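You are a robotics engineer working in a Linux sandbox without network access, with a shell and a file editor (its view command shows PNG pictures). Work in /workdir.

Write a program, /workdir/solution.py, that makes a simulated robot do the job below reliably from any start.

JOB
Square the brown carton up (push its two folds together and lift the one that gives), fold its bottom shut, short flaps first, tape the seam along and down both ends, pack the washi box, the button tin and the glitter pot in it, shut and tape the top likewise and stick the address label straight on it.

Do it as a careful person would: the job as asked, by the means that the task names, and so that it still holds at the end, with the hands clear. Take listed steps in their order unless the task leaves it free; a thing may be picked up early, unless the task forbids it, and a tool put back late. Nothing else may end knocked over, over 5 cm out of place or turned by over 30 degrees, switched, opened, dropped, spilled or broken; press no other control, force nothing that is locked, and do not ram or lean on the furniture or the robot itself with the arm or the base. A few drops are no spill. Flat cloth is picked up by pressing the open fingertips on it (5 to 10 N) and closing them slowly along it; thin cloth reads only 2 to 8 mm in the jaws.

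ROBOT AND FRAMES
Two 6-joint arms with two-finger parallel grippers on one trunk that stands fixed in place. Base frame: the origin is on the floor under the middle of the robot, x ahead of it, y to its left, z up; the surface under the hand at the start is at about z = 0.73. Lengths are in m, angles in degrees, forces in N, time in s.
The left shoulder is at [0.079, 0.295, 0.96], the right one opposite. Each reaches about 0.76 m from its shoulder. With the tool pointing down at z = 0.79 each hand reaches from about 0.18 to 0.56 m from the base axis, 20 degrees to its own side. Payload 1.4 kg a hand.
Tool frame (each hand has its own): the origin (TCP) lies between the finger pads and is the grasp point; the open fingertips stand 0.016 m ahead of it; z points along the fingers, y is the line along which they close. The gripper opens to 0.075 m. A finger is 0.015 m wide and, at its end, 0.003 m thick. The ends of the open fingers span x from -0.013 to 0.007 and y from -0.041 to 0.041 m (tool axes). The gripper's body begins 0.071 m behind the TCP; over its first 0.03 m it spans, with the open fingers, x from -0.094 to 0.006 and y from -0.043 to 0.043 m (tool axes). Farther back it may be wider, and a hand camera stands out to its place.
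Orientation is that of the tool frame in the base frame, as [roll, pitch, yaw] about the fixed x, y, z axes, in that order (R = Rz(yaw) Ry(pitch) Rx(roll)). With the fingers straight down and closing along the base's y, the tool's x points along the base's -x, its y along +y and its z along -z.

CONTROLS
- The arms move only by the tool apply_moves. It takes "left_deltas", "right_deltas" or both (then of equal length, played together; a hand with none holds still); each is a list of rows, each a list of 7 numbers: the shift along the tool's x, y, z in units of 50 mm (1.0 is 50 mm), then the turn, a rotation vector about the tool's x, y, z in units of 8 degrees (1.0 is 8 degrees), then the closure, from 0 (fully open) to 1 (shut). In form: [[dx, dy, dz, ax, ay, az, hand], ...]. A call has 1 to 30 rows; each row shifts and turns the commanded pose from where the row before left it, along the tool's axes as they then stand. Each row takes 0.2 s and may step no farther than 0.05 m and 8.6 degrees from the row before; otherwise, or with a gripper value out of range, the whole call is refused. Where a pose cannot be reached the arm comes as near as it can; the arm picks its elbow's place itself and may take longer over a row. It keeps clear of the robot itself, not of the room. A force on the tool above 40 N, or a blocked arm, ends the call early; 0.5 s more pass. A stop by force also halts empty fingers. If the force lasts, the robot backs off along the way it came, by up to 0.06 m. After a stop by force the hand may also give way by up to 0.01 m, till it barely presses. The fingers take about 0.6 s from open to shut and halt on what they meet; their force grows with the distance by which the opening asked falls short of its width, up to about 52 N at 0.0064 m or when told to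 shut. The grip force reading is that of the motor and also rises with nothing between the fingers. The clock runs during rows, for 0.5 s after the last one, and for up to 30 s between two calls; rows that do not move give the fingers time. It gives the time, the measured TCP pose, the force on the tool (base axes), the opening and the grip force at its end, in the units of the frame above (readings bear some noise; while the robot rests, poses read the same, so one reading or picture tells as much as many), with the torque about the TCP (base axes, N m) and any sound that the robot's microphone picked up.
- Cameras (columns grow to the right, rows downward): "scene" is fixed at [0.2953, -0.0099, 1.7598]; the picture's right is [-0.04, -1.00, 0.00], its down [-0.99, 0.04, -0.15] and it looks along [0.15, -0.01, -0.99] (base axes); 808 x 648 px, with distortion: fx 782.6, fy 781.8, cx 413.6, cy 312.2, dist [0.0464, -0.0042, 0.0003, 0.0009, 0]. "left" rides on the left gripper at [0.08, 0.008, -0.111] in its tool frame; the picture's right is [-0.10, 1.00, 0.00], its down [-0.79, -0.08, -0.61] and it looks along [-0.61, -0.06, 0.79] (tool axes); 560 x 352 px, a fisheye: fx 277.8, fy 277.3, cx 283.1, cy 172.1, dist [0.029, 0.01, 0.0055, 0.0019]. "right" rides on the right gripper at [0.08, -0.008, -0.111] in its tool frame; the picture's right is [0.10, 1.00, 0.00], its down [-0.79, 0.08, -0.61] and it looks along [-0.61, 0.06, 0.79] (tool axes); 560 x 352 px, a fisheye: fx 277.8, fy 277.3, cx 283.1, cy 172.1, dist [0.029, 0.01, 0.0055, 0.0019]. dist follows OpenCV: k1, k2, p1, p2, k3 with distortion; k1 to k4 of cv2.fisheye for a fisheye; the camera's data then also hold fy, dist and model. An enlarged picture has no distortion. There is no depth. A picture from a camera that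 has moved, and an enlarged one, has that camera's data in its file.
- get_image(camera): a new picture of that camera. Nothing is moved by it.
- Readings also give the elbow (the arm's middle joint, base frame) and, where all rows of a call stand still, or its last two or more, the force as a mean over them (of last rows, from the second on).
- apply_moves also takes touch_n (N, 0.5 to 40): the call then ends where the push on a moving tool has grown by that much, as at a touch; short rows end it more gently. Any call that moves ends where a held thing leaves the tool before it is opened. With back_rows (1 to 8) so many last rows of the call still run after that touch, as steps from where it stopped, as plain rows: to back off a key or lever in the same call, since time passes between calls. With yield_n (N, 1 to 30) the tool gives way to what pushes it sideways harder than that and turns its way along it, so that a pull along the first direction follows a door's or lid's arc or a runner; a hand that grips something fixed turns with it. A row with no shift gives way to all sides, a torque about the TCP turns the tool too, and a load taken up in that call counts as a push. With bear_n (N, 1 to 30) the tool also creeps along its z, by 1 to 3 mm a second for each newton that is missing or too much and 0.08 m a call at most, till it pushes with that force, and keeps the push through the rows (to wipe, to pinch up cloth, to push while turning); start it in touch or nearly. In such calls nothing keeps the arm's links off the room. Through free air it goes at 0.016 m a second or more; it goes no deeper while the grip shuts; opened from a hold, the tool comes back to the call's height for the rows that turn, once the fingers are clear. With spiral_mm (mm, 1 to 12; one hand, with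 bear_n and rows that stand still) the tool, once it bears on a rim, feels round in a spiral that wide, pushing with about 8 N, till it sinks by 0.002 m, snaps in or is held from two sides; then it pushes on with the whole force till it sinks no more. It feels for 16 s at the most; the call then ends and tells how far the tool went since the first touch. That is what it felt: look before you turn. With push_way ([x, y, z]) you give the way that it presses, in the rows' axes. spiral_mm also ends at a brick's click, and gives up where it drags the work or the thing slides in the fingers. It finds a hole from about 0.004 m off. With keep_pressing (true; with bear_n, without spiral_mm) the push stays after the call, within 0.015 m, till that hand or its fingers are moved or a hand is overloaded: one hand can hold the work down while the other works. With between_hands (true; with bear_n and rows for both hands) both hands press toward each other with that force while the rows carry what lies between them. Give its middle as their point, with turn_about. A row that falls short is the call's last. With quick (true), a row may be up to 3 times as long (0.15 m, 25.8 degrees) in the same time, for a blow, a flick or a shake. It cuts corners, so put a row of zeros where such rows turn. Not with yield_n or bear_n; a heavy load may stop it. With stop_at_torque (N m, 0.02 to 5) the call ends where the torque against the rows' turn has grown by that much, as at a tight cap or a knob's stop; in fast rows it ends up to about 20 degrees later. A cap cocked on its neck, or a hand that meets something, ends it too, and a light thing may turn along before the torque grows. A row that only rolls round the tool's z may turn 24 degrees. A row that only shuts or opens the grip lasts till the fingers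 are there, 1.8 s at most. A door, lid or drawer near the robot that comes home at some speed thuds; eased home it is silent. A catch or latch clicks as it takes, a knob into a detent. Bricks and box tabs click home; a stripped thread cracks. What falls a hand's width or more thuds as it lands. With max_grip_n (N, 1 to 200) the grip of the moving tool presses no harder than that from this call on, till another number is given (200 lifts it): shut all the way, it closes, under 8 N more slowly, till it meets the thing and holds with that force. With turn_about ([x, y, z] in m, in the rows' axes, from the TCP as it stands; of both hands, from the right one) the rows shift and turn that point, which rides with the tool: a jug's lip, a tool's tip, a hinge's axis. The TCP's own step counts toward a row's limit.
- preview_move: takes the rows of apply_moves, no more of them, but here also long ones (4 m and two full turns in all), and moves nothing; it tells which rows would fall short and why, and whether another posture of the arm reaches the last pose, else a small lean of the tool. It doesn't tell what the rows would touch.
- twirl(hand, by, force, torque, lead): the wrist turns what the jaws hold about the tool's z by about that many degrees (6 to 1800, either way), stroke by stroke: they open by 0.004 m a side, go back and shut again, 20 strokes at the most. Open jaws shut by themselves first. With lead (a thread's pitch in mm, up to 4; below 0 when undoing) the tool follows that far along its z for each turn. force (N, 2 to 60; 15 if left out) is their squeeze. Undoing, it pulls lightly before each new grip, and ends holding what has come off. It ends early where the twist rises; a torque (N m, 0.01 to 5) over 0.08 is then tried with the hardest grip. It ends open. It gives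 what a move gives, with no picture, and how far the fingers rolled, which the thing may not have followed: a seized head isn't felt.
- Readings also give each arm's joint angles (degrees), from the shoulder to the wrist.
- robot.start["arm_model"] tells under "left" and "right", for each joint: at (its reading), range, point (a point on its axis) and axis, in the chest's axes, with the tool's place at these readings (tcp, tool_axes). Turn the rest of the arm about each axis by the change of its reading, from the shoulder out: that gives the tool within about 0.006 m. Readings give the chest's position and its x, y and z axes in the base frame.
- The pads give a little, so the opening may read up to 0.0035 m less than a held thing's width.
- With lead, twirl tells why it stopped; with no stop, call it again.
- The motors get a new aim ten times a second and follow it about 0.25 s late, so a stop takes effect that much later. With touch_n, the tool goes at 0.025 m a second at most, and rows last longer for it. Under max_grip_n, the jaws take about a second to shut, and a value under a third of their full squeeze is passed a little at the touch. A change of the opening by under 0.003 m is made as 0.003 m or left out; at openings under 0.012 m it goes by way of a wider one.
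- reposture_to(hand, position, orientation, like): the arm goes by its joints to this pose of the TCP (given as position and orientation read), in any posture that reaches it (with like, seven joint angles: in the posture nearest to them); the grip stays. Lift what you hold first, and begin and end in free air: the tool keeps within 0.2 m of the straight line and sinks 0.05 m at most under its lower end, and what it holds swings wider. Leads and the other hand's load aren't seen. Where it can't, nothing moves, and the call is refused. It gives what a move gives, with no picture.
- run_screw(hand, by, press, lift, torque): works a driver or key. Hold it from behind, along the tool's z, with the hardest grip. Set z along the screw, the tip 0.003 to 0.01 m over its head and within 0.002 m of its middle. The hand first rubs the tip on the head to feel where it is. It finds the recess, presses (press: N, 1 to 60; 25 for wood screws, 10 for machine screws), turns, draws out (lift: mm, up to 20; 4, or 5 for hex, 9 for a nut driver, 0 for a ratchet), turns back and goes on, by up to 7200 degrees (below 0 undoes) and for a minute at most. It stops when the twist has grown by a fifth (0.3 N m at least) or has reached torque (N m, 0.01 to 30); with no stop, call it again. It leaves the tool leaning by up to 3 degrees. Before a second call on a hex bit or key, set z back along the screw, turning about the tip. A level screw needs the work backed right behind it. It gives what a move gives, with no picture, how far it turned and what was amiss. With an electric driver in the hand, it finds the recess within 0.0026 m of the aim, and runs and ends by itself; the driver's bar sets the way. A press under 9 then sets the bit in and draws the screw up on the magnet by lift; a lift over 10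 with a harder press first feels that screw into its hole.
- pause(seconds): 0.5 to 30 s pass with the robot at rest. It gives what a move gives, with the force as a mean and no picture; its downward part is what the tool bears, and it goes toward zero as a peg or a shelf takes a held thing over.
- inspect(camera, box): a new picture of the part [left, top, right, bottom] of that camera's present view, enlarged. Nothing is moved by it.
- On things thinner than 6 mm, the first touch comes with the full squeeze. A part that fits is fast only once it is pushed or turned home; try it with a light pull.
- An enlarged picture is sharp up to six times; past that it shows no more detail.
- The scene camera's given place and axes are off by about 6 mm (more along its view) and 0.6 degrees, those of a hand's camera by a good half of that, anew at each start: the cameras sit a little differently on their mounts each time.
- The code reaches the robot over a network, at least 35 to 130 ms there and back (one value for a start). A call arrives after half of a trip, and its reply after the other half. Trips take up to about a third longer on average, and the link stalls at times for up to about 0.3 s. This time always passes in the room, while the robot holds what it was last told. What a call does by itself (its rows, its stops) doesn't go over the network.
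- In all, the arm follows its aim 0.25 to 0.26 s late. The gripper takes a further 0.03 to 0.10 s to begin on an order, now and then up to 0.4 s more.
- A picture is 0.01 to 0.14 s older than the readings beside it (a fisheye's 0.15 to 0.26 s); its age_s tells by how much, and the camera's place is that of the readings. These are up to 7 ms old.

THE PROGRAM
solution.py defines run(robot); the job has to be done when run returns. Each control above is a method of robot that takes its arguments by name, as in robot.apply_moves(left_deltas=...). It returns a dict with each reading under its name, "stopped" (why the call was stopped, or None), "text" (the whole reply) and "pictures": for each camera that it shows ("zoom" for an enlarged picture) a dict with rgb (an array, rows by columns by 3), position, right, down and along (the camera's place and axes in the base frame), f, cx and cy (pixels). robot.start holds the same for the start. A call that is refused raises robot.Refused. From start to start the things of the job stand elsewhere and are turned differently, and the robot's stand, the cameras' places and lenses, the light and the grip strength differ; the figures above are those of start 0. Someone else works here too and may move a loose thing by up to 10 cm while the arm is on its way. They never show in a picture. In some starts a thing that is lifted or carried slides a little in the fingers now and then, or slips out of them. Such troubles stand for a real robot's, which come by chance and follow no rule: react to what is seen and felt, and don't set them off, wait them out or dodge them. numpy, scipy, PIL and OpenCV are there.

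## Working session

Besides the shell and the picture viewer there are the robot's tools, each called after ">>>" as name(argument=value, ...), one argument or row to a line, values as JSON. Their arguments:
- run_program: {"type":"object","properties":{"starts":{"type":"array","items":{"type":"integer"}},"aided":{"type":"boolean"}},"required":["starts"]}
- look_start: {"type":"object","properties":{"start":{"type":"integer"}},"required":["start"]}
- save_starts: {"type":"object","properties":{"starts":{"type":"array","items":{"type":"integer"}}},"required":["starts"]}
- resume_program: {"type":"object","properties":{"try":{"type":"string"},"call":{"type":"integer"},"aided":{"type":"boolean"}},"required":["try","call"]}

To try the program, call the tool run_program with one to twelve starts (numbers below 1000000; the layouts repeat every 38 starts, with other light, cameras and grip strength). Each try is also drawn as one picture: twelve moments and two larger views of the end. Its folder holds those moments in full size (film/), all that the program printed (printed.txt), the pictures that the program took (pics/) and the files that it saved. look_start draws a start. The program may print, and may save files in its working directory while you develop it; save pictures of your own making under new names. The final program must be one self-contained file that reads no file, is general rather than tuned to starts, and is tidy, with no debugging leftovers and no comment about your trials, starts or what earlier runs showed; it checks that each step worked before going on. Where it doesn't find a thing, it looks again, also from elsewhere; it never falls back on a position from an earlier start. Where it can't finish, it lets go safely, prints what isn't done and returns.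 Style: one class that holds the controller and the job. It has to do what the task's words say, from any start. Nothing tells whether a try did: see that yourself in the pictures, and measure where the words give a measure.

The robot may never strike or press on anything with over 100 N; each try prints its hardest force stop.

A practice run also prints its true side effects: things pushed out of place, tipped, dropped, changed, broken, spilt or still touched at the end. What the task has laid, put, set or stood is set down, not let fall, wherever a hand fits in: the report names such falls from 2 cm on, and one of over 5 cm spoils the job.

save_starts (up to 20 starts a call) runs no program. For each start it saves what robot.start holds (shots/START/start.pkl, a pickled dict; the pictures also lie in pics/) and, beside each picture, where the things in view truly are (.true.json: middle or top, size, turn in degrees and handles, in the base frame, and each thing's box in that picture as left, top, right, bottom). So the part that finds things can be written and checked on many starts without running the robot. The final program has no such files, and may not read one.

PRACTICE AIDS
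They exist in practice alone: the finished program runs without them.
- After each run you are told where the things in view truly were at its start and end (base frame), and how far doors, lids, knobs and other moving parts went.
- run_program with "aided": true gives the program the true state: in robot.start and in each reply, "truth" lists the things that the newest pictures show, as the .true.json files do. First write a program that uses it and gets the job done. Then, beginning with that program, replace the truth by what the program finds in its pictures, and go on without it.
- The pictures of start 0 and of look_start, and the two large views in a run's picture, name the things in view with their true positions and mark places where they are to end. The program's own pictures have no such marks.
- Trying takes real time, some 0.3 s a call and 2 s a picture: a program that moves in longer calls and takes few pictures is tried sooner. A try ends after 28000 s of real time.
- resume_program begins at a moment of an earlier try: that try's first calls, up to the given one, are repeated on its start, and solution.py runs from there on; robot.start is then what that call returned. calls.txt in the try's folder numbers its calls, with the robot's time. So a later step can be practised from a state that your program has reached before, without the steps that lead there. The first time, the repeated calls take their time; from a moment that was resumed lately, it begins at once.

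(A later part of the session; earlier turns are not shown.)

```bash
cd /workdir && cat src/15_vis.py src/16_fit.py
```

```text
def project(camera, points):
    way = np.asarray(points, float) - camera['position']
    x, y, z = (way @ camera[axis] for axis in ('right', 'down', 'along'))
    k, z = camera.get('dist'), np.maximum(z, 0.01)
    if camera.get('model') == 'fisheye':
        radius = np.hypot(x, y) + 1e-9
        angle = np.arctan2(radius, z)
        scale = angle * np.polyval([*k[::-1], 1], angle**2) / radius
    else:
        square = (x * x + y * y) / z**2
        scale = (1 if k is None else 1 + k[0] * square + k[1] * square**2) / z
    return np.stack([camera['cx'] + camera['f'] * scale * x, camera['cy'] + camera.get('fy', camera['f']) * scale * y], axis=-1)


def sample(camera, image, points):
    """The values of an image where a grid of points shows in it, NaN outside of it."""
    pixels = project(camera, points).astype(np.float32)
    return cv2.remap(image, pixels[..., 0], pixels[..., 1], cv2.INTER_LINEAR, borderValue=(np.nan,) * 3)


def grid(xs, ys, z):
    return np.stack(np.broadcast_arrays(xs[:, None], ys[None], z), axis=-1)


def tints(rgb):
    """For each pixel, the logarithms of red over green, of green over blue, and of green."""
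    red, green, blue = cv2.split(np.log(cv2.GaussianBlur(rgb.astype(np.float32), (0, 0), 0.8) + 4))
    return cv2.merge([red - green, green - blue, green])


def table_tint(camera):
    seen = sample(camera, tints(camera['rgb']), grid(np.arange(0.37, 0.72, 0.005), np.arange(-0.7, 0.42, 0.005), TABLE))
    seen = seen[seen[..., 2] > np.nanpercentile(seen[..., 2], 90) - 0.6]
    tint = np.median(seen, axis=0)
    for _ in range(8):
        tint = np.median(seen[np.linalg.norm(seen[:, :2] - tint[:2], axis=1) < 0.08], axis=0)
    return tint


def steps(profile, width):
    """For each place of a profile, the mean of the values after it less that of the ones before."""
    return ndimage.correlate1d(profile, np.repeat([-1, 1], width) / width, mode='nearest')


def find_room(camera):
    """The table's front edge, and the wall and the standing leaflet as blocks."""
    xs, ys = np.arange(0.1, 1.0, 0.004), np.arange(-0.5, 0.7, 0.004)
    seen = sample(camera, camera['tints'], grid(xs, ys, TABLE))
    warmth, light = seen[..., 0] + seen[..., 1], seen[..., 2]
    rise = np.nan_to_num(steps(light.T, 3).T.clip(-0.2, 0.2) * (ndimage.shift(warmth, (-3, 0), order=0) > -0.1))
    edge = xs[np.argmax(rise[:, ys < 0.4].sum(axis=1) * (xs > 0.16) * (xs < 0.42))]
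    wood = (abs(warmth) < 0.09) & (light > -0.5) & (xs > edge)[:, None]
    wall = max(0.41, ys[wood.sum(axis=0) > 10].max())
    white = (warmth < -0.15) & (light > -0.45) & (abs(xs - edge - 0.475) < 0.155)[:, None] & (ys < wall - 0.25)
    parts, _ = ndimage.label(ndimage.binary_opening(white, np.ones((3, 3))))
    rows, columns = np.nonzero(parts == np.argmax(np.bincount(parts.ravel())[1:]) + 1)
    hull = cv2.approxPolyDP(cv2.convexHull(np.float32([xs[rows], ys[columns]]).T.copy()), 0.008, True)[:, 0]
    left, right = max(zip(hull, np.roll(hull, -1, axis=0)), key=lambda ends: ends[0][1] - ends[1][1])
    yaw = np.degrees(np.arctan2(right[0] - left[0], left[1] - right[1]))
    leaflet = Block(np.r_[left, TABLE + 0.28] + turn(Z, yaw) @ [0.12, -0.21, 0], yaw, (0.22, 0.42, 0.28))
    return edge, Block(np.array([0.5, wall + 0.06, 1.5]), 0, (1.5, 0.2, 1)), leaflet


CORNERS = np.array([(x, y, z) for x in (1, -1) for y in (1, -1) for z in (1, -1)])
CIRCLE = np.array([(cos(angle), sin(angle), 0) for angle in range(0, 360, 20)])


def cuboid(top, yaw, size):
    return top + ((CORNERS - Z) * size / 2) @ turn(Z, yaw).T


def cylinder(top, radius, height):
    return np.vstack([top + radius * CIRCLE, top + radius * CIRCLE - height * Z])


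def panels(eye, centre, axes, shear, upper=(0, 0, 0, 0), lower=0):
    """The carton's walls and flaps in the order in which they cover each other, seen from a point above.

    upper gives the angles of the left, right, near and far flap at one end, lower that of all at the other."""
    across, end = np.array([sin(shear), -cos(shear), 0]), np.array([cos(shear), sin(shear), 0])
    out, half = np.array([end, -end, -X, X]), np.array([0.08 * across, 0.08 * across, 0.11 * Y, 0.11 * Y])
    middle = half[::-1] * [[1], [-1], [-1], [1]] + CARD / 2 * out
    boards = [(middle, half, np.tile(WALL / 2 * Z, (4, 1)), CARD / 2 * out)]
    for up, fold in ((Z, np.c_[list(upper)]), (-Z, lower)):
        reach = FLAP / 2 * (cos(fold) * up - sin(fold) * out)
        boards.append((middle + np.outer([0.046, 0.046, 0.049, 0.049], up) + reach, 0.98 * half, reach,
                       CARD / 2 * (cos(fold) * out + sin(fold) * up)))
    boards = np.vstack(np.swapaxes(boards, 1, 2)) @ axes.T
    boards = boards[np.argsort(boards[:, 0] @ ((eye - centre) * [1, 1, 5]))]
    return centre + boards[:, :1] + CORNERS @ boards[:, 1:]


def shrunk(camera, factor):
    return dict(camera, tints=cv2.resize(camera['tints'], None, fx=1 / factor, fy=1 / factor, interpolation=cv2.INTER_AREA),
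                f=camera['f'] / factor, fy=camera.get('fy', camera['f']) / factor,
                cx=(camera['cx'] + 0.5) / factor - 0.5, cy=(camera['cy'] + 0.5) / factor - 0.5)


def render(camera, parts):
    """An image that shows convex parts, each given by its corners, as their numbers from 1 on."""
    image = np.zeros(camera['tints'].shape[:2], np.uint8)
    pixels = np.int32(16 * project(camera, np.vstack(parts)))
    for number, corners in enumerate(np.split(pixels, np.cumsum([len(part) for part in parts[:-1]], dtype=int)), 1):
        cv2.fillConvexPoly(image, cv2.convexHull(corners), number, shift=4)
    return image


def above(values, level, width):
    """1 where values lie well above a level, -1 where they lie well below it."""
    return np.clip((values - level) / width, -1, 1)


def climb(score, starts, strides):
    """The values of the highest score, sought from the best of some starts."""
    simplex = max(starts, key=score) + np.vstack([np.zeros(len(strides)), np.diag(strides)])
    return optimize.minimize(lambda trial: -score(trial), simplex[0], method='Nelder-Mead',
                             options={'initial_simplex': simplex, 'maxfev': 20 * len(strides)}).x


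def card_scorer(camera, factor, masked, model):
    """A function that tells how well a model of panels agrees with a picture in colour, shading and edges.

    The colour counts neither in deep shadow nor on the masked parts of the room, which are as brown as card."""
    def edges(axis):
        slope = np.diff(cv2.GaussianBlur(light, (0, 0), 0.7), axis=axis)
        return 6 / factor * (cv2.GaussianBlur(np.tanh(abs(slope) / 0.06), (0, 0), 1) - 0.2)

    def score(values):
        parts = model(*values)
        image, normals = render(camera, parts), (parts[:, 0] - parts[:, 1]) / CARD
        upward = normals[:, 2] * np.sign((normals * (camera['position'] - parts[:, 0])).sum(axis=1))
        shading = cv2.LUT(image, np.resize(np.float32([0, *above(upward, 0.3, 0.3)]), 256))
        return (np.vdot(gain, image > 0) + 0.3 * np.vdot(bright, shading)
                + np.vdot(across, image[:, 1:] != image[:, :-1]) + np.vdot(down, image[1:] != image[:-1]))

    camera = shrunk(camera, factor)
    red, yellow, light = cv2.split(camera['tints'])
    gain = above(red + yellow, np.interp(light, [-1.2, -0.5], [0.03, 0.09]), 0.05) * np.clip(light + 1.9, 0, 1)
    counts = (render(camera, masked) == 0) & (red + yellow < 0.4)
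    gain = np.where(ndimage.binary_fill_holes(cv2.blur(gain * counts, (3, 3)) > 0), np.maximum(gain, 0), gain)
    gain = np.where(counts, gain, np.minimum(gain, 0.15)).astype(np.float32)
    bright, down, across = counts * above(light, -0.55, 0.2), edges(0), edges(1)
    return score


def fit_tube(camera, masked, near):
    """Score, middle of the lower long wall, yaw, shear and flap angles of the carton where it lies on its side."""
    def model(x, y, yaw, shear):
        shear = np.clip(shear, 2, 135)
        return panels(camera['position'], np.array([x, y, TABLE + CARD + 0.08 * sin(shear)]), turn(Z, yaw) @ turn(Y, -90), shear)

    rough, fine = (card_scorer(camera, factor, masked, model) for factor in (4, 2))
    starts = [(*(near + shift)[:2], yaw, shear) for shift in (0, *0.09 * CIRCLE[::2]) for yaw in (-25, 0, 25) for shear in (2, 90)]
    x, y, yaw, shear = values = climb(fine, [climb(rough, starts, (0.02, 0.02, 8, 16))], (0.005, 0.005, 2, 4))
    shear = np.clip(shear, 2, 135)
    return fine(values), np.array([x, y, TABLE]) + 0.08 * cos(shear) * turn(Z, yaw) @ Y, yaw, shear, np.zeros(4)


def fit_carton(camera, masked, level, near):
    """Score, rim, yaw, shear and flap angles of the carton where it stands."""
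    def shear(yaw, ends):
        return 90 + np.clip(ends - yaw, -35, 35) * (level == UPENDED)

    def model(x, y, yaw, ends, *flaps):
        return panels(camera['position'], np.array([x, y, level - WALL / 2]), turn(Z, yaw), shear(yaw, ends), flaps, 90 * (level == UPRIGHT))

    def placed(flaps):
        x, y, yaw = climb(lambda v: rough([*v, v[2], *flaps]), [(*(near[:2] + shift), 0) for shift in (0, *0.08 * CIRCLE[::3, :2])],
                          (0.025, 0.025, 20))
        return max((moved(rough, [(x, y, yaw + sector + by, yaw + sector + by) for by in (-15, 0, 15)], flaps, 0.008)
                    for sector in (0, 45, 90, 135)), key=rough)

    def moved(score, starts, flaps, stride):
        return np.r_[climb(lambda v: score([*v, *flaps]), starts, stride * np.array([1, 1, 700, 700])), flaps]

    rough, fine = (card_scorer(camera, factor, masked, model) for factor in (4, 2))
    values = max(map(placed, ((0, 0, 0, 0), (68, 68, -2, -2), (88, 88, 52, 52), (90, 90, 90, 90))), key=rough)
    values = moved(fine, [values[:4]], values[4:], 0.003)
    for flap in range(7, 3, -1):
        other = max((np.r_[values[:flap], angle, values[flap + 1:]] for angle in range(-30 if flap > 5 else -6, 91, 4)), key=fine)
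        if fine(other) > fine(values) + 5 * abs(other - values).sum():
            values = other
    x, y, yaw, ends, *_ = values = moved(fine, [values[:4]], values[4:], 0.002)
    flaps = values[[4, 5, 6, 7] if abs(wrap(yaw)) < 90 else [5, 4, 7, 6]]
    return fine(values), np.array([x, y, level + 0.004 * (flaps[2:].min() > 30)]), wrap(yaw, 180), shear(yaw, ends), flaps


def fit_held_carton(camera, middle, yaw, level):
    """Rim and yaw of the shut carton under a hand, which may have shifted it a little."""
    def model(x, y, yaw):
        return panels(camera['position'], np.array([x, y, level - WALL / 2]), turn(Z, yaw), 90, (90,) * 4, 90 * (level == UPRIGHT))

    starts = [(*(middle + turn(Z, yaw) @ [sway, 0, 0])[:2], yaw) for sway in np.arange(-0.02, 0.025, 0.004)]
    x, y, yaw = climb(card_scorer(camera, 2, [cuboid(middle, yaw, (0, 0, 0))], model), starts, (0.002, 0.002, 1))
    return np.array([x, y, middle[2]]), yaw


def carton_block(middle, yaw, shear, flaps):
    if middle[2] > LYING:
        return Block(middle + FLAP * cos(flaps.min()) * Z, yaw, (2 * HALF_WIDTH + 0.01, 2 * HALF_LENGTH + 0.01, WALL))
    wall = 0.16 * (sin(shear) * Z - cos(shear) * turn(Z, yaw) @ Y)
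    return Block(middle + wall * [0.5, 0.5, 1], yaw, (WALL + 2 * FLAP, 2 * HALF_LENGTH + 0.16 * abs(cos(shear)), wall[2]))


def tape_cover(camera, points):
    """In what share of its length a strip of points shows the width of the tape, which is warmer in colour than card."""
    warmth = sample(camera, camera['tints'], points)[..., :2].sum(axis=-1)
    return np.mean((warmth > np.percentile(warmth, 35, axis=0) + 0.1).mean(axis=0) > 0.25)


def hues(camera):
    """For each colour of the job's things, how clearly each pixel shows it, from -1 to 1."""
    red, yellow, light = cv2.split(camera['tints'])
    grey, bright = above(-red - yellow, 0.1, 0.06), above(cv2.morphologyEx(light, cv2.MORPH_CLOSE, np.ones((5, 5))), -0.45, 0.2)
    return {'washi box': above(np.minimum(yellow - 2 * red, yellow), np.interp(light, [-1.5, -0.5], [0.15, 0.09]), 0.05),
            'button tin': above(-red, 0.27, 0.1),
            'glitter pot': above(np.minimum(red - yellow, -1.3 * yellow), 0.35, 0.15),
            'red': above(np.minimum(red - yellow, 1.5 * red + yellow), 0.2, 0.1),
            'orange': above(np.minimum(yellow, 2 * red), 0.16, 0.07),
            'brown': above(red + yellow, 0.09, 0.05),
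            'grey': grey, 'white': np.minimum(grey, bright), 'dark': np.minimum(grey, -bright),
            'glare': np.minimum(above(-red - yellow, 0, 0.05), above(light, 0, 0.1)),
            'hidden': 0.45 * np.minimum(above(-red - yellow, -0.05, 0.06), above(-light, 0.9, 0.3)) - 0.55}


def spots(camera, gain, width, near, reach):
    """The few points, level with a point and within reach of it, round which the gain is highest."""
    points, count = near + grid(*[np.arange(-reach, reach, 0.004)] * 2, 0), int(width / 0.004)
    mean = ndimage.gaussian_filter(np.nan_to_num(sample(camera, gain, points), nan=-1), count / 3, mode='constant', cval=-1)
    peaks = mean == ndimage.maximum_filter(mean, count)
    return points[peaks][np.argsort(-mean[peaks])[:4]]


def fit_solids(camera, gains, model, starts, strides):
    """The values at which each of a model's parts best covers its gain, and the mean gain under them."""
    def score(values):
        image = render(camera, model(*values))
        return sum(np.vdot(gain, image == number) for number, gain in enumerate(gains, 1))

    values = climb(score, [climb(score, starts, strides)], np.array(strides) / 3)
    return values, score(values) / (np.count_nonzero(render(camera, model(*values))) + 50)


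def fit_thing(camera, name, near, reach, inside=False):
    """One of the goods as a block, or None where the picture does not show it within reach of a point.

    Inside the dark carton less of it needs to show, and the pale washi box glares."""
    def model(x, y, yaw=0):
        top = np.array([x, y, near[2]])
        return [cylinder(top, size[0] / 2, size[2]) if rounded else cuboid(top, yaw, size)]

    size, seen = GOODS[name], hues(camera)
    rounded = size[0] == size[1]
    if inside and not rounded:
        seen[name] = np.maximum(seen[name], seen['glare'])
    radius = int(0.4 * size[1] * camera['f'] / np.linalg.norm(camera['position'] - near))
    filled = cv2.morphologyEx(seen[name], cv2.MORPH_CLOSE, cv2.getStructuringElement(cv2.MORPH_ELLIPSE, (2 * radius + 1,) * 2))
    gain = np.max([filled, 0.45 * seen['white'] - 0.55, seen['hidden']], axis=0)
    spot = spots(camera, filled, size[0], near - size[2] / 2 * Z, reach)[0]
    starts = [(*spot[:2], yaw)[:3 - rounded] for yaw in range(-90, 90, 15)]
    (x, y, *yaw), share = fit_solids(camera, [gain], model, starts, (0.008, 0.008, 10)[:3 - rounded])
    coloured = np.vdot(seen[name] > 0, render(camera, model(x, y, *yaw)).astype(float)) > 80
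    return Block(np.array([x, y, near[2]]), sum(yaw), size) if share > (-0.4 if inside else 0.3) and coloured else None


def feeder_parts(middle, yaw):
    """The mat, the feeder and the label on it as blocks, given the middle of the label."""
    return [Block(np.r_[middle[:2], z] + ahead * turn(Z, yaw) @ Y, yaw, size) for ahead, z, size in (
        (-0.072, MAT, (0.17, 0.32, 0)), (0.026, LABEL_HEIGHT, (0.12, 0.118, 0.075)), (0, LABEL_HEIGHT, LABEL))]


def fit_feeder(camera, near):
    """Middle and yaw of the label on its feeder, or None."""
    seen = hues(camera)
    starts = [(x, y, yaw) for dark in spots(camera, seen['dark'], 0.16, near, 0.27)
              for x, y, _ in spots(camera, seen['white'], 0.09, dark, 0.1)[:1] for yaw in range(-180, 180, 12)]
    (x, y, yaw), share = fit_solids(camera, [0.5 * seen['brown'], seen['dark'], 1.5 * seen['white']],
                                    lambda x, y, yaw: [cuboid(*part) for part in feeder_parts((x, y), yaw)], starts, (0.01, 0.01, 6))
    return (np.array([x, y, LABEL_HEIGHT]), yaw) if share > 0.33 else None


def fit_label(camera, middle, yaw):
    """Middle and yaw of the label on the carton, or None. It is sought round where it should be."""
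    seen = hues(camera)
    starts = [(*(middle + shift)[:2], yaw + by) for shift in (0, *0.02 * CIRCLE[::3]) for by in (-12, 0, 12)]
    (x, y, yaw), share = fit_solids(camera, [np.maximum(seen['white'], seen['hidden'])],
                                    lambda x, y, yaw: [cuboid([x, y, middle[2]], yaw, LABEL)], starts, (0.006, 0.006, 5))
    return (np.array([x, y, middle[2]]), yaw) if share > 0.25 else None


def gun_at(x, y, yaw, stance='flat'):
    return Gun(np.array([x, y, TABLE + STANCES[stance][2]]), wrap(yaw), stance)


def gun_axes(gun):
    return turn(Z, gun.yaw) @ turn(Y, STANCES[gun.stance][1]) @ turn(X, STANCES[gun.stance][0])


def gun_point(gun, point):
    return gun.handle + gun_axes(gun) @ point


def gun_parts(gun, eye):
    """The space round the gun's handle, its roller, roll, hub and handle, and the plate where it faces the eye."""
    axes = gun_axes(gun)
    side = np.sign((eye - gun.handle) @ axes[:, 2])
    parts = [cuboid(0.017 * Z, 0, (0.15, 0.06, 0.034)), cylinder(ROLLER + 0.024 * Z, ROLLER_RADIUS, 0.048),
             cylinder(GUN_ROLL + 0.024 * Z, ROLL_RADIUS, 0.048), cylinder(GUN_ROLL + 0.024 * side * Z, 0.037, 0),
             cuboid(0.017 * Z, 0, (0.125, HANDLE_WIDTH, 0.034)), GUN_PLATE]
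    return [gun.handle + part @ axes.T for part in parts[:5 + (side < 0)]]


def fit_gun(camera, expected):
    """The resting tape gun, or None. It is sought where it is expected and wherever its colours show."""
    def fit(stance):
        starts = [(*(expected.handle + shift)[:2], expected.yaw + by) for shift in (0, *0.02 * CIRCLE[::3]) for by in (-8, 0, 8)]
        anchors = (GUN_ROLL + 0.035 * Y, 0 * Y) if stance == 'flipped' else (GUN_ROLL, GUN_ROLL + 0.03 * X)
        starts += [(*(spot - gun_axes(gun_at(0, 0, yaw, stance)) @ anchor)[:2], yaw)
                   for spot, anchor, yaw in product(coloured, anchors, range(0, 360, 8))]
        values, share = fit_solids(camera, gains, lambda *trial: gun_parts(gun_at(*trial, stance), camera['position']), starts, (0.01, 0.01, 5))
        image = render(camera, gun_parts(gun_at(*values, stance), camera['position']))
        shown = min(np.count_nonzero((image == number) & (gains[number - 1] > 0)) for number in (3, 5)) > 60
        return shown * share * np.count_nonzero(image), *values, stance

    seen = hues(camera)
    coloured = spots(camera, np.maximum(seen['orange'], seen['red']), 0.08, expected.handle + 0.02 * Z, 0.5)
    orange, red = (np.maximum(seen[hue], seen['hidden']) for hue in ('orange', 'red'))
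    gains = [-0.5 * np.maximum(red, 0), 0.2 * np.maximum(orange, seen['grey']), 0.7 * np.maximum(orange, red - 1),
             0.5 * np.maximum(red, orange - 1), red, 0.3 * seen['grey'] - 0.1]
    score, *values = max(map(fit, STANCES))
    return gun_at(*values) if score > 400 else None


def fit_fingers(camera, position, axes):
    """The shift, across the line of sight, from where the shut fingers are read to be to where they show."""
    across = np.array([camera['right'], camera['down']])
    window = render(camera, [position + FINGERTIP * axes[:, 2] + 0.035 * CIRCLE[:, :2] @ across])
    starts = grid(*[np.arange(-0.024, 0.025, 0.008)] * 2, 0).reshape(-1, 3)[:, :2]
    return fit_solids(camera, [hues(camera)['grey'] * window], lambda *shift: [position + FINGERS @ axes.T + shift @ across],
                      starts, (0.004, 0.004))[0] @ across
```

```bash
cd /workdir && cat src/30_see.py src/40_carton.py
```

```text
    # Looking

    def develop(self, name, picture):
        """Adds to a picture its tints, as they differ from that of the table."""
        camera = dict(picture, **{key: np.array(picture[key], float) for key in ('position', 'right', 'down', 'along')})
        camera['position'] -= self.eye_error * (name == 'scene')
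        if name not in self.wood:
            self.wood[name] = table_tint(camera)
        return dict(camera, tints=tints(camera['rgb']) - self.wood[name])

    def look(self, point=None, size=0.55):
        """A picture of the scene camera, enlarged round a point where one is given."""
        if point is None:
            return self.develop('scene', self.robot.get_image(camera='scene')['pictures']['scene'])
        half = self.eye['f'] * size / 2 / np.linalg.norm(point - self.eye['position']) * np.array([1, 0.85])
        corner = np.clip(project(self.eye, point) - half, 0, np.maximum(self.eye['size'] - 2 * half, 0))
        box = np.r_[corner, np.minimum(corner + 2 * half, self.eye['size'])].astype(int).tolist()
        return self.develop('scene', self.robot.inspect(camera='scene', box=box)['pictures']['zoom'])

    def glance(self, hand):
        return self.develop(hand, self.robot.get_image(camera=hand)['pictures'][hand])

    def peek(self, hand, target, eye, aslant=38):
        """A picture of a hand's camera, taken from a point toward a target that lies so far aslant of the fingers."""
        lens = axes_from([-sin(aslant), -0.06 * SIDE[hand], cos(aslant)], Z)
        turns = [turn(target - eye, roll) @ axes_from(target - eye, X) @ lens.T for roll in range(0, 360, 15)]
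        poses = [(eye - axes @ [0.08, 0.008 * SIDE[hand], -0.111], axes) for axes in turns]
        self.closure[hand] = OPEN
        self.travel(hand, *max(poses, key=lambda pose: min(margin(hand, *pose), 700 * clearance(*pose, self.others()))))
        self.wait(0.5)
        return self.glance(hand)

    def overlook(self, hand, point, aside=0):
        """A picture of a place from above, in which the fingers do not hide it."""
        way = flat(point - BASE[hand])
        eye = point - way + turn(Z, aside) @ unit(way) * np.clip(np.linalg.norm(way) - 0.1, 0.2, 0.4) + 0.37 * Z
        return self.peek(hand, point, eye, 19)

    def views(self, point):
        """Pictures of a place from one side after the other."""
        self.park()
        yield self.look(point, 0.7)
        for aside in (0, -12, 12):
            camera = self.overlook(HANDS[int(point[1] < 0)], point, aside)
            self.park()
            yield camera

    def search(self, name, fit, point):
        """What a fit finds in the first picture that shows a thing near a point."""
        for camera in self.views(point):
            found = fit(camera, point)
            if found:
                return found
        raise RuntimeError(f'the {name} was not found')

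    def survey(self):
        """Learns the table's colour in each camera, and finds the table's edge, the wall and the leaflet."""
        for hand in HANDS:
            self.develop(hand, self.robot.start['pictures'][hand])
        self.park()
        camera = self.look()
        self.eye = dict(camera, rgb=None, tints=None, size=np.array(camera['rgb'].shape[1::-1]))
        self.edge, self.things['wall'], self.things['leaflet'] = find_room(camera)

    def calibrate(self):
        """Finds how far the scene camera is off, by where it shows the fingertips in front of the flat carton."""
        errors = []
        for hand, along, heights in (('left', 0.06, (0.2, 0.11)), ('right', -0.2, (0.11, 0.2))):
            self.closure[hand] = SHUT
            ray = unit(self.eye['position'] - self.at(-0.03, along, 0))
            for height in heights:
                point = self.at(-0.03, along, 0) + ray * height / ray[2]
                poses = [tip(point, leaning(hand, lean, forward)) for lean in range(-45, 46, 15) for forward in (0, 15, 30)]
                self.swing(**{hand: max(poses, key=lambda pose: abs(pose[1][:, 1] @ ray) + min(margin(hand, *pose) - 8, 0))})
                shift = fit_fingers(shrunk(self.look(point, 0.2), 2), *self.pose(hand))
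                errors.append(shift - ray * shift[2] / ray[2])
            self.park(hand)
        self.eye_error = np.mean(errors, axis=0)

    def find_carton(self, *levels):
        """Looks how the carton is placed. levels tell how it may be: LYING, UPENDED or UPRIGHT. Returns the picture."""
        self.park()
        masked = [cuboid(*feeder_parts(*self.label)[0]._replace(size=(0.2, 0.35, 0))), *gun_parts(self.gun, self.eye['position'])[1:]]
        for _ in range(3):
            near = self.things['carton'].top
            camera = self.look(np.r_[near[:2], TABLE + 0.09], 0.6)
            fits = {level: fit_tube(camera, masked, near) if level == LYING else fit_carton(camera, masked, level, near)
                    for level in levels or [self.level]}
            self.level = max(fits, key=lambda level: fits[level][0])
            _, self.middle, self.yaw, self.shear, self.flaps = fits[self.level]
            self.things['carton'] = carton_block(self.middle, self.yaw, self.shear, self.flaps)
            if np.linalg.norm((self.things['carton'].top - near)[:2]) < 0.07:
                break
        return camera

    def expect_carton(self, place):
        self.things['carton'] = self.things['carton']._replace(top=np.r_[place[:2], self.things['carton'].top[2]])

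    def find_label(self):
        self.label = self.search('label', fit_feeder, self.label[0])
        self.things['feeder'] = Block(self.label[0] + 0.014 * turn(Z, self.label[1]) @ Y, self.label[1], (0.12, 0.142, 0.075))

    def find_thing(self, name):
        self.things[name] = self.search(name, lambda camera, near: fit_thing(camera, name, near, 0.25), self.things[name].top)

    def sight_gun(self, expected):
        """The gun as it shows from over its handle, or from higher up where that is out of reach."""
        hold = self.best_hold(expected) if expected.stance == 'flat' else None
        if hold is None:
            return fit_gun(self.overlook('right', gun_point(expected, GUN_MIDDLE)), expected)
        self.closure['right'] = OPEN
        self.travel('right', *self.gun_grasp(expected, hold, 0.13))
        self.wait(0.5)
        return fit_gun(self.glance('right'), expected)

    def find_gun(self):
        """Looks for the tape gun where it should be, then all over the right of the table, till two looks agree."""
        for place in (None, (0.45, -0.62), (0.4, -0.45), (0.65, -0.55), (0.35, -0.78), (0.6, -0.75), (0.5, -0.2)):
            guess = fit_gun(self.overlook('right', np.r_[place, TABLE]), gun_at(*place, 0)) if place else self.gun
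            for _ in range(3):
                seen = guess and self.sight_gun(guess)
                if seen and np.linalg.norm(seen.handle - guess.handle) < 0.05 and seen.stance[:3] == guess.stance[:3]:
                    self.gun = seen
                    return
                guess = seen
        raise RuntimeError('the tape gun was not found')

    # The carton

    def plant(self, hand):
        """Lowers the fingertips in small steps till they lag behind their aim or bear on something."""
        least, free = np.inf, self.now[hand + '_contact_force'][2]
        for _ in range(16):
            self.shift(**{hand: -0.003 * Z})
            lag = self.lag(hand)[2]
            if lag - least > 0.004 or self.now[hand + '_contact_force'][2] > min(free, 4) + 13:
                return self.tip_of(hand)[2]
            least = min(least, lag + 0.001)
        raise InterruptedError('the fingertips did not meet the table')

    def catch_fold(self, spot, along):
        """Pushes the right fingertips from a spot against the fold. False where they pass over it."""
        axes = self.goal['right'][1]
        self.move(right=[tip(spot - 0.01 * along + 0.012 * Z, axes), tip(spot - 0.01 * along, axes)])
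        for _ in range(2):
            self.shift(right=0.005 * along)
            self.trim('right')
        reach = (self.tip_of('left') - self.tip_of('right')) @ along - 2 * (HALF_LENGTH + HALF_WIDTH) + 0.035
        self.shift(0.005, right=reach * along)
        return self.lag('right') @ along < -0.01

    def raise_fold(self, along):
        """Presses the folds together and lifts the right one. False where the carton stays flat."""
        start = {hand: self.tip_of(hand) * [1, 1, 0] + (self.tip_of(hand) - self.lag(hand)) * Z for hand in HANDS}
        stages = ((2, 12), (3, 20), (8, 20), (14, 14), (22, 9), (32, 6), (45, 4))
        left = [(*tip(start['left'], self.goal['left'][1]), -0.85 * force * along) for _, force in stages]
        right = [(*tip(start['right'] + 0.16 * ((1 - cos(angle)) * along + (sin(angle) - sin(2)) * Z),
                       self.goal['right'][1]), force * along) for angle, force in stages]
        self.move(0.008, 3, left=left, right=right)
        if np.linalg.norm(self.tip_of('left') - self.tip_of('right')) < np.linalg.norm(start['left'] - start['right']) - 0.02:
            return True
        self.move(0.012, left=(*left[0][:2], 0 * Z), right=[(*pose[:2], 0 * Z) for pose in right[::-2]])
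        return False

    def slide_flat(self):
        """Draws the flat carton to the work place under two fingertips."""
        def station(middle, yaw, up):
            return {hand: tip(middle + turn(Z, yaw) @ [-0.03, along, 0] + up * Z, leaning(hand, 12, 18))
                    for hand, along in (('left', 0.04), ('right', -0.19))}

        middle, yaw = self.middle, self.yaw
        self.closure.update(left=SHUT, right=SHUT)
        self.swing(**station(middle, yaw, 0.16))
        self.move(**station(middle, yaw, 0.035))
        self.trim(*HANDS)
        self.move(**station(middle, yaw, 0.022))
        depth = {hand: self.plant(hand) - TABLE for hand in HANDS}
        self.move(0.012, **{hand: [(*station(middle + (self.place - middle) * part, yaw * (1 - part), depth[hand])[hand], -9 * Z)
                                   for part in (0, 0.33, 0.67, 1)] for hand in HANDS})
        self.shift(0.012, **{hand: -self.lag(hand) * [1, 1, 0] for hand in HANDS})
        self.lift(0.12, *HANDS)

    def square_up(self, gap):
        """Opens the flat carton into a tube and bends it past square, so that it springs back to nearly square."""
        def room(stance):
            across, lean, forward, roll = stance
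            pose = tip(self.at(across, HALF_LENGTH + gap, 0), leaning('left', lean, forward, yaw) @ turn(Z, roll))
            tube = distance(balls(*pose, SHUT), Block(self.at(0, gap, 0.16), yaw, (0.256, 0.23))) - HAND_BALLS[:, 3]
            return (min(clearance(*pose, self.others('carton'), SHUT), tube[6:].min() + 0.015, (margin('left', *pose) - 3) / 300, 0.02)
                    - abs(np.subtract(stance, (0, 32, 8, 0))) @ [0.04, 1e-4, 5e-5, 5e-5])

        yaw, along = self.yaw, turn(Z, self.yaw) @ Y
        across, lean, forward, roll = max(product((0, -0.025), (24, 32, 40), (-5, 8, 20, 32), range(-45, 46, 15)), key=room)
        spot = {'left': self.at(across, HALF_LENGTH + gap, 0), 'right': self.at(across, -0.287, 0)}
        axes = {'left': leaning('left', lean, forward, yaw) @ turn(Z, roll), 'right': leaning('right', 20, 0, yaw)}
        self.closure.update(left=SHUT, right=SHUT)
        self.swing(**{hand: tip(spot[hand] + 0.16 * Z, axes[hand]) for hand in HANDS})
        self.move(**{hand: tip(spot[hand] + 0.028 * Z, axes[hand]) for hand in HANDS})
        self.trim(*HANDS)
        self.shift(left=-0.01 * Z, right=-0.014 * Z)
        self.plant('left')
        spot['right'][2] = self.plant('right') + 0.012
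        for _ in range(7):
            if not self.catch_fold(spot['right'], along):
                spot['right'][2] -= 0.002
            elif self.raise_fold(along):
                break
            else:
                spot['right'][2] += 0.0025
        else:
            raise InterruptedError('the carton did not open')

        def wall(angle):
            return 0.16 * (sin(angle) * Z - cos(angle) * along)

        def corner(angle, squeeze, press):
            return (*tip(hinge + wall(angle), leaning('right', np.interp(angle, [45, 85], [20, 32]), 5, yaw)),
                    squeeze * along - press * unit(wall(angle)))

        hinge = self.goal['right'][0] + FINGERTIP * self.goal['right'][1][:, 2] - wall(45)
        self.move(0.012, right=[corner(58, 4, 0), corner(72, 3, 1), corner(85, 1, 4), corner(95, 0, 5)])
        self.move(left=[(self.goal['left'][0] + aside * along + up * Z, axes['left'], 0 * Z)
                        for aside, up in ((0.015, 0.03), (0.025, 0.1), (0.115, 0.225))])
        self.move(0.012, right=[corner(angle, 0, 5) for angle in (105, 115, 125, 135)])
        self.wait(15)
        self.move(0.015, right=[corner(angle, 0, 4) for angle in (120, 105, 92)])
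        position, axes, _ = corner(88, 0, 0)
        self.move(right=(position + 0.05 * Z, axes, 0 * Z))

    def stand_up(self):
        """Takes the lying tube by its upper flap and rears it onto its far end."""
        def held(crease, pitch, yaw=0):
            axes = axes_from(turn(Z, yaw) @ turn(Y, pitch) @ X, -turn(Z, yaw) @ Y)
            return crease - 0.05 * axes[:, 2], axes

        def reared(angle):
            return self.place - HALF_WIDTH * X + turn(Y, angle) @ [-FLAP - WALL - 0.004, 0, 0.16]

        crease, yaw = self.at(-WALL / 2, -0.16 * cos(self.shear), 0.16 * sin(self.shear) + 0.004), self.yaw
        ahead, axes = turn(Z, yaw) @ X, held(crease, 28, yaw)[1]
        mouth = crease - 0.047 * ahead + 0.01 * Z
        self.closure['right'] = OPEN
        steep = held(crease, np.interp(crease[0], [0.35, 0.41], [45, 28]), yaw)[1]
        self.swing(right=(mouth - 0.065 * ahead + 0.1 * Z, steep))
        self.move(right=(mouth - 0.065 * ahead + 0.005 * Z, steep))
        self.trim('right')
        self.move(0.012, right=(mouth, axes))
        self.grip(20, right=SHUT)
        self.move(0.015, right=[held(crease + 0.05 * Z - 0.03 * ahead, 42, yaw)] + [
            held(reared(angle), pitch) for angle, pitch in ((30, 55), (45, 68), (60, 80), (75, 82), (90, 82))])
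        self.grip(right=0.5)
        self.shift(right=-0.065 * self.goal['right'][1][:, 2])

    def clasp(self, axle, yaw, reach, force=0):
        """Poses of both hands, their fingertips facing each other along an axle."""
        along = turn(Z, yaw) @ Y
        axes = {hand: leaning(hand, 40, 12, 0.8 * yaw) if SIDE[hand] * yaw > 0
                else leaning(hand, 40 + 0.15 * abs(yaw), 12 + 0.45 * abs(yaw)) for hand in HANDS}
        return {hand: (*tip(axle + SIDE[hand] * reach * along, axes[hand]), -SIDE[hand] * force * along) for hand in HANDS}

    def through(self, stations, step=0.02):
        return self.move(step, **{hand: [station[hand] for station in stations] for hand in HANDS})

    def turn_over(self, landing):
        """Lifts the carton between the fingertips so that its bottom swings down, and rolls it onto the table."""
        def held(ahead, height, reach=HALF_LENGTH, force=12):
            return self.clasp(landing + ahead * X + height * Z, 0, reach, force)

        axle = self.at(-0.018, 0, -0.081)
        self.closure.update(left=SHUT, right=SHUT)
        self.swing(**self.clasp(axle + 0.13 * Z, self.yaw, HALF_LENGTH + 0.05))
        self.move(**self.clasp(axle, self.yaw, HALF_LENGTH + 0.03))
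        self.trim(*HANDS)
        self.through([self.clasp(axle + up * Z, self.yaw, HALF_LENGTH, force) for up, force in ((0, 0), (0, 12), (0.075, 12))], 0.008)
        self.through([held(-0.08, 0.17), held(-0.085, 0.148)], 0.012)
        self.wait(1.5)
        self.through([held(-0.045, 0.126), held(-0.005, 0.102), held(0.018, 0.078), held(0.018, 0.078, force=0)], 0.008)
        self.expect_carton(landing)
        self.through([held(0.018, 0.08, HALF_LENGTH + 0.035, 0), held(0.018, 0.21, HALF_LENGTH + 0.05, 0)])

    def slide(self, place, by):
        """Takes the standing carton between the fingertips, draws it to a place and turns it.

        Returns the angle by which it was turned, which the reach of the arms may keep below the one asked."""
        grip = wrap(self.yaw + np.clip(by, -16, 16), 90) - np.clip(by, -16, 16)
        half = HALF_LENGTH if abs(wrap(grip - self.yaw, 180)) < 45 else HALF_WIDTH
        by = np.clip(grip + by, -48, 48) - grip
        middle, clear = self.middle - 0.028 * Z, 0.065 + 0.045 * cos(self.flaps.min())
        way = (place - middle) * [1, 1, 0]
        self.closure.update(left=SHUT, right=SHUT)
        self.swing(**self.clasp(middle + clear * Z, grip, half + 0.035))
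        self.move(**self.clasp(middle, grip, half + 0.028))
        self.trim(*HANDS)
        self.move(0.012, **self.clasp(middle, grip, half - 0.01))
        self.through([self.clasp(middle + way * part, grip + by * part, half - 0.01) for part in np.linspace(0.2, 1, 5)]
                     + [self.clasp(middle + way, grip + by, half + 0.025)], 0.012)
        self.expect_carton(place)
        self.move(**self.clasp(middle + way + clear * Z, grip + by, half + 0.03))
        return by

    def arrange(self, place, by):
        """Brings the standing carton to a place and turns it by an angle, in as many goes as it takes."""
        for _ in range(8):
            if abs(by) < 8 and np.linalg.norm((self.middle - place)[:2]) < 0.022:
                return
            before = self.yaw
            asked = self.slide(place, by)
            self.find_carton()
            by -= asked + wrap(self.yaw - before - asked, 180)
        raise RuntimeError('the carton could not be brought into place')

    def at(self, across, along, up):
        """A point given from the middle of the carton's rim, or of its lower wall while it lies."""
        return self.middle + turn(Z, self.yaw) @ [across, along, up]

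    def spread_long_flaps(self):
        """Bends the long flaps a little outward, so that the short ones pass between them."""
        def station(across, up):
            return {'left': tip(self.at(-across, 0.03, up), leaning('left', 38, 0, self.yaw)),
                    'right': tip(self.at(across, 0.03, up), leaning('right', 30, 25, self.yaw))}

        self.closure.update(left=SHUT, right=SHUT)
        self.swing(left=tip(self.at(-0.055, 0.11, 0.12), leaning('left', 38, 0)),
                   right=tip(self.at(0.04, -0.08, 0.12), leaning('right', 30, 25)))
        self.through([station(0.05, 0.11), station(0.05, 0.06)])
        self.through([station(0.112, 0.06), station(0.05, 0.06), station(0.05, 0.11)], 0.012)

    def fold_short_flaps(self):
        def station(angle, radius=0.06):
            return {hand: tip(self.at(0, SIDE[hand] * (0.111 - radius * sin(angle)), radius * cos(angle)),
                              leaning(hand, 28, 15)) for hand in HANDS}

        self.closure.update(left=SHUT, right=SHUT)
        self.swing(**station(-30, 0.11))
        self.move(**station(-35))
        self.trim(*HANDS)
        self.through([station(angle) for angle in range(-20, 131, 15)], 0.012)
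        self.wait(5)
        self.through([station(angle) for angle in (100, 70, 40)] + [station(20, 0.12)])

    def fold_long_flaps(self):
        """The right hand holds the short flaps down till the near flap covers them, then fetches the far one."""
        def near(angle, radius=0.066, force=0, lean=0):
            return (*tip(self.at(radius * sin(angle) - 0.086, 0.058, radius * cos(angle)), leaning('left', 32, lean, self.yaw)),
                    force * turn(Z, self.yaw) @ [cos(angle), 0, -sin(angle)])

        def far(angle, radius=0.06, force=0):
            axes = leaning('right', 35, np.interp(angle, [20, 90], [24, 10]), self.yaw)
            return (*tip(self.at(0.086 - radius * sin(angle), 0.03, radius * cos(angle)), axes),
                    force * turn(Z, self.yaw) @ [-cos(angle), 0, -sin(angle)])

        bar = slanting('right', 50, 10, self.yaw)
        tilting = [near(-19, 0.061), near(-6, 0.052), near(20, 0.05), near(52, 0.053)]
        closing = [near(58, 0.061, 2), near(66, force=4), near(78, force=6), near(92, force=9), near(92, 0.06, 9, 28)]
        if self.flaps[3] > 35:
            self.swing(left=near(-21, 0.14), right=far(20, 0.11))
            self.move(0.012, left=near(-28, 0.085), right=[far(50), far(92, 0.05, 12)])
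            self.move(0.008, left=tilting + closing)
        else:
            self.swing(left=near(-21, 0.14), right=tip(self.at(0.03, 0.052, 0.12), bar))
            self.trim(*HANDS)
            self.move(0.015, left=near(-28, 0.085), right=tip(self.at(0.03, 0.052, -0.022), bar))
            self.move(0.008, left=tilting)
            self.move(right=tip(self.at(0.04, 0, 0.12), bar))
            self.swing(right=far(0, 0.13))
            self.move(right=[far(-18, 0.12), far(-36, 0.072), far(-10)])
            self.move(0.008, left=closing, right=[far(0, force=2), far(2, force=3), far(2, force=2), far(0)])
            self.move(0.012, right=[far(15, force=1), far(35, force=3), far(50, force=4), far(70, force=5), far(92, force=8)])
        self.wait(10)
        self.move(left=near(25, 0.1, lean=15), right=far(20, 0.11))
```

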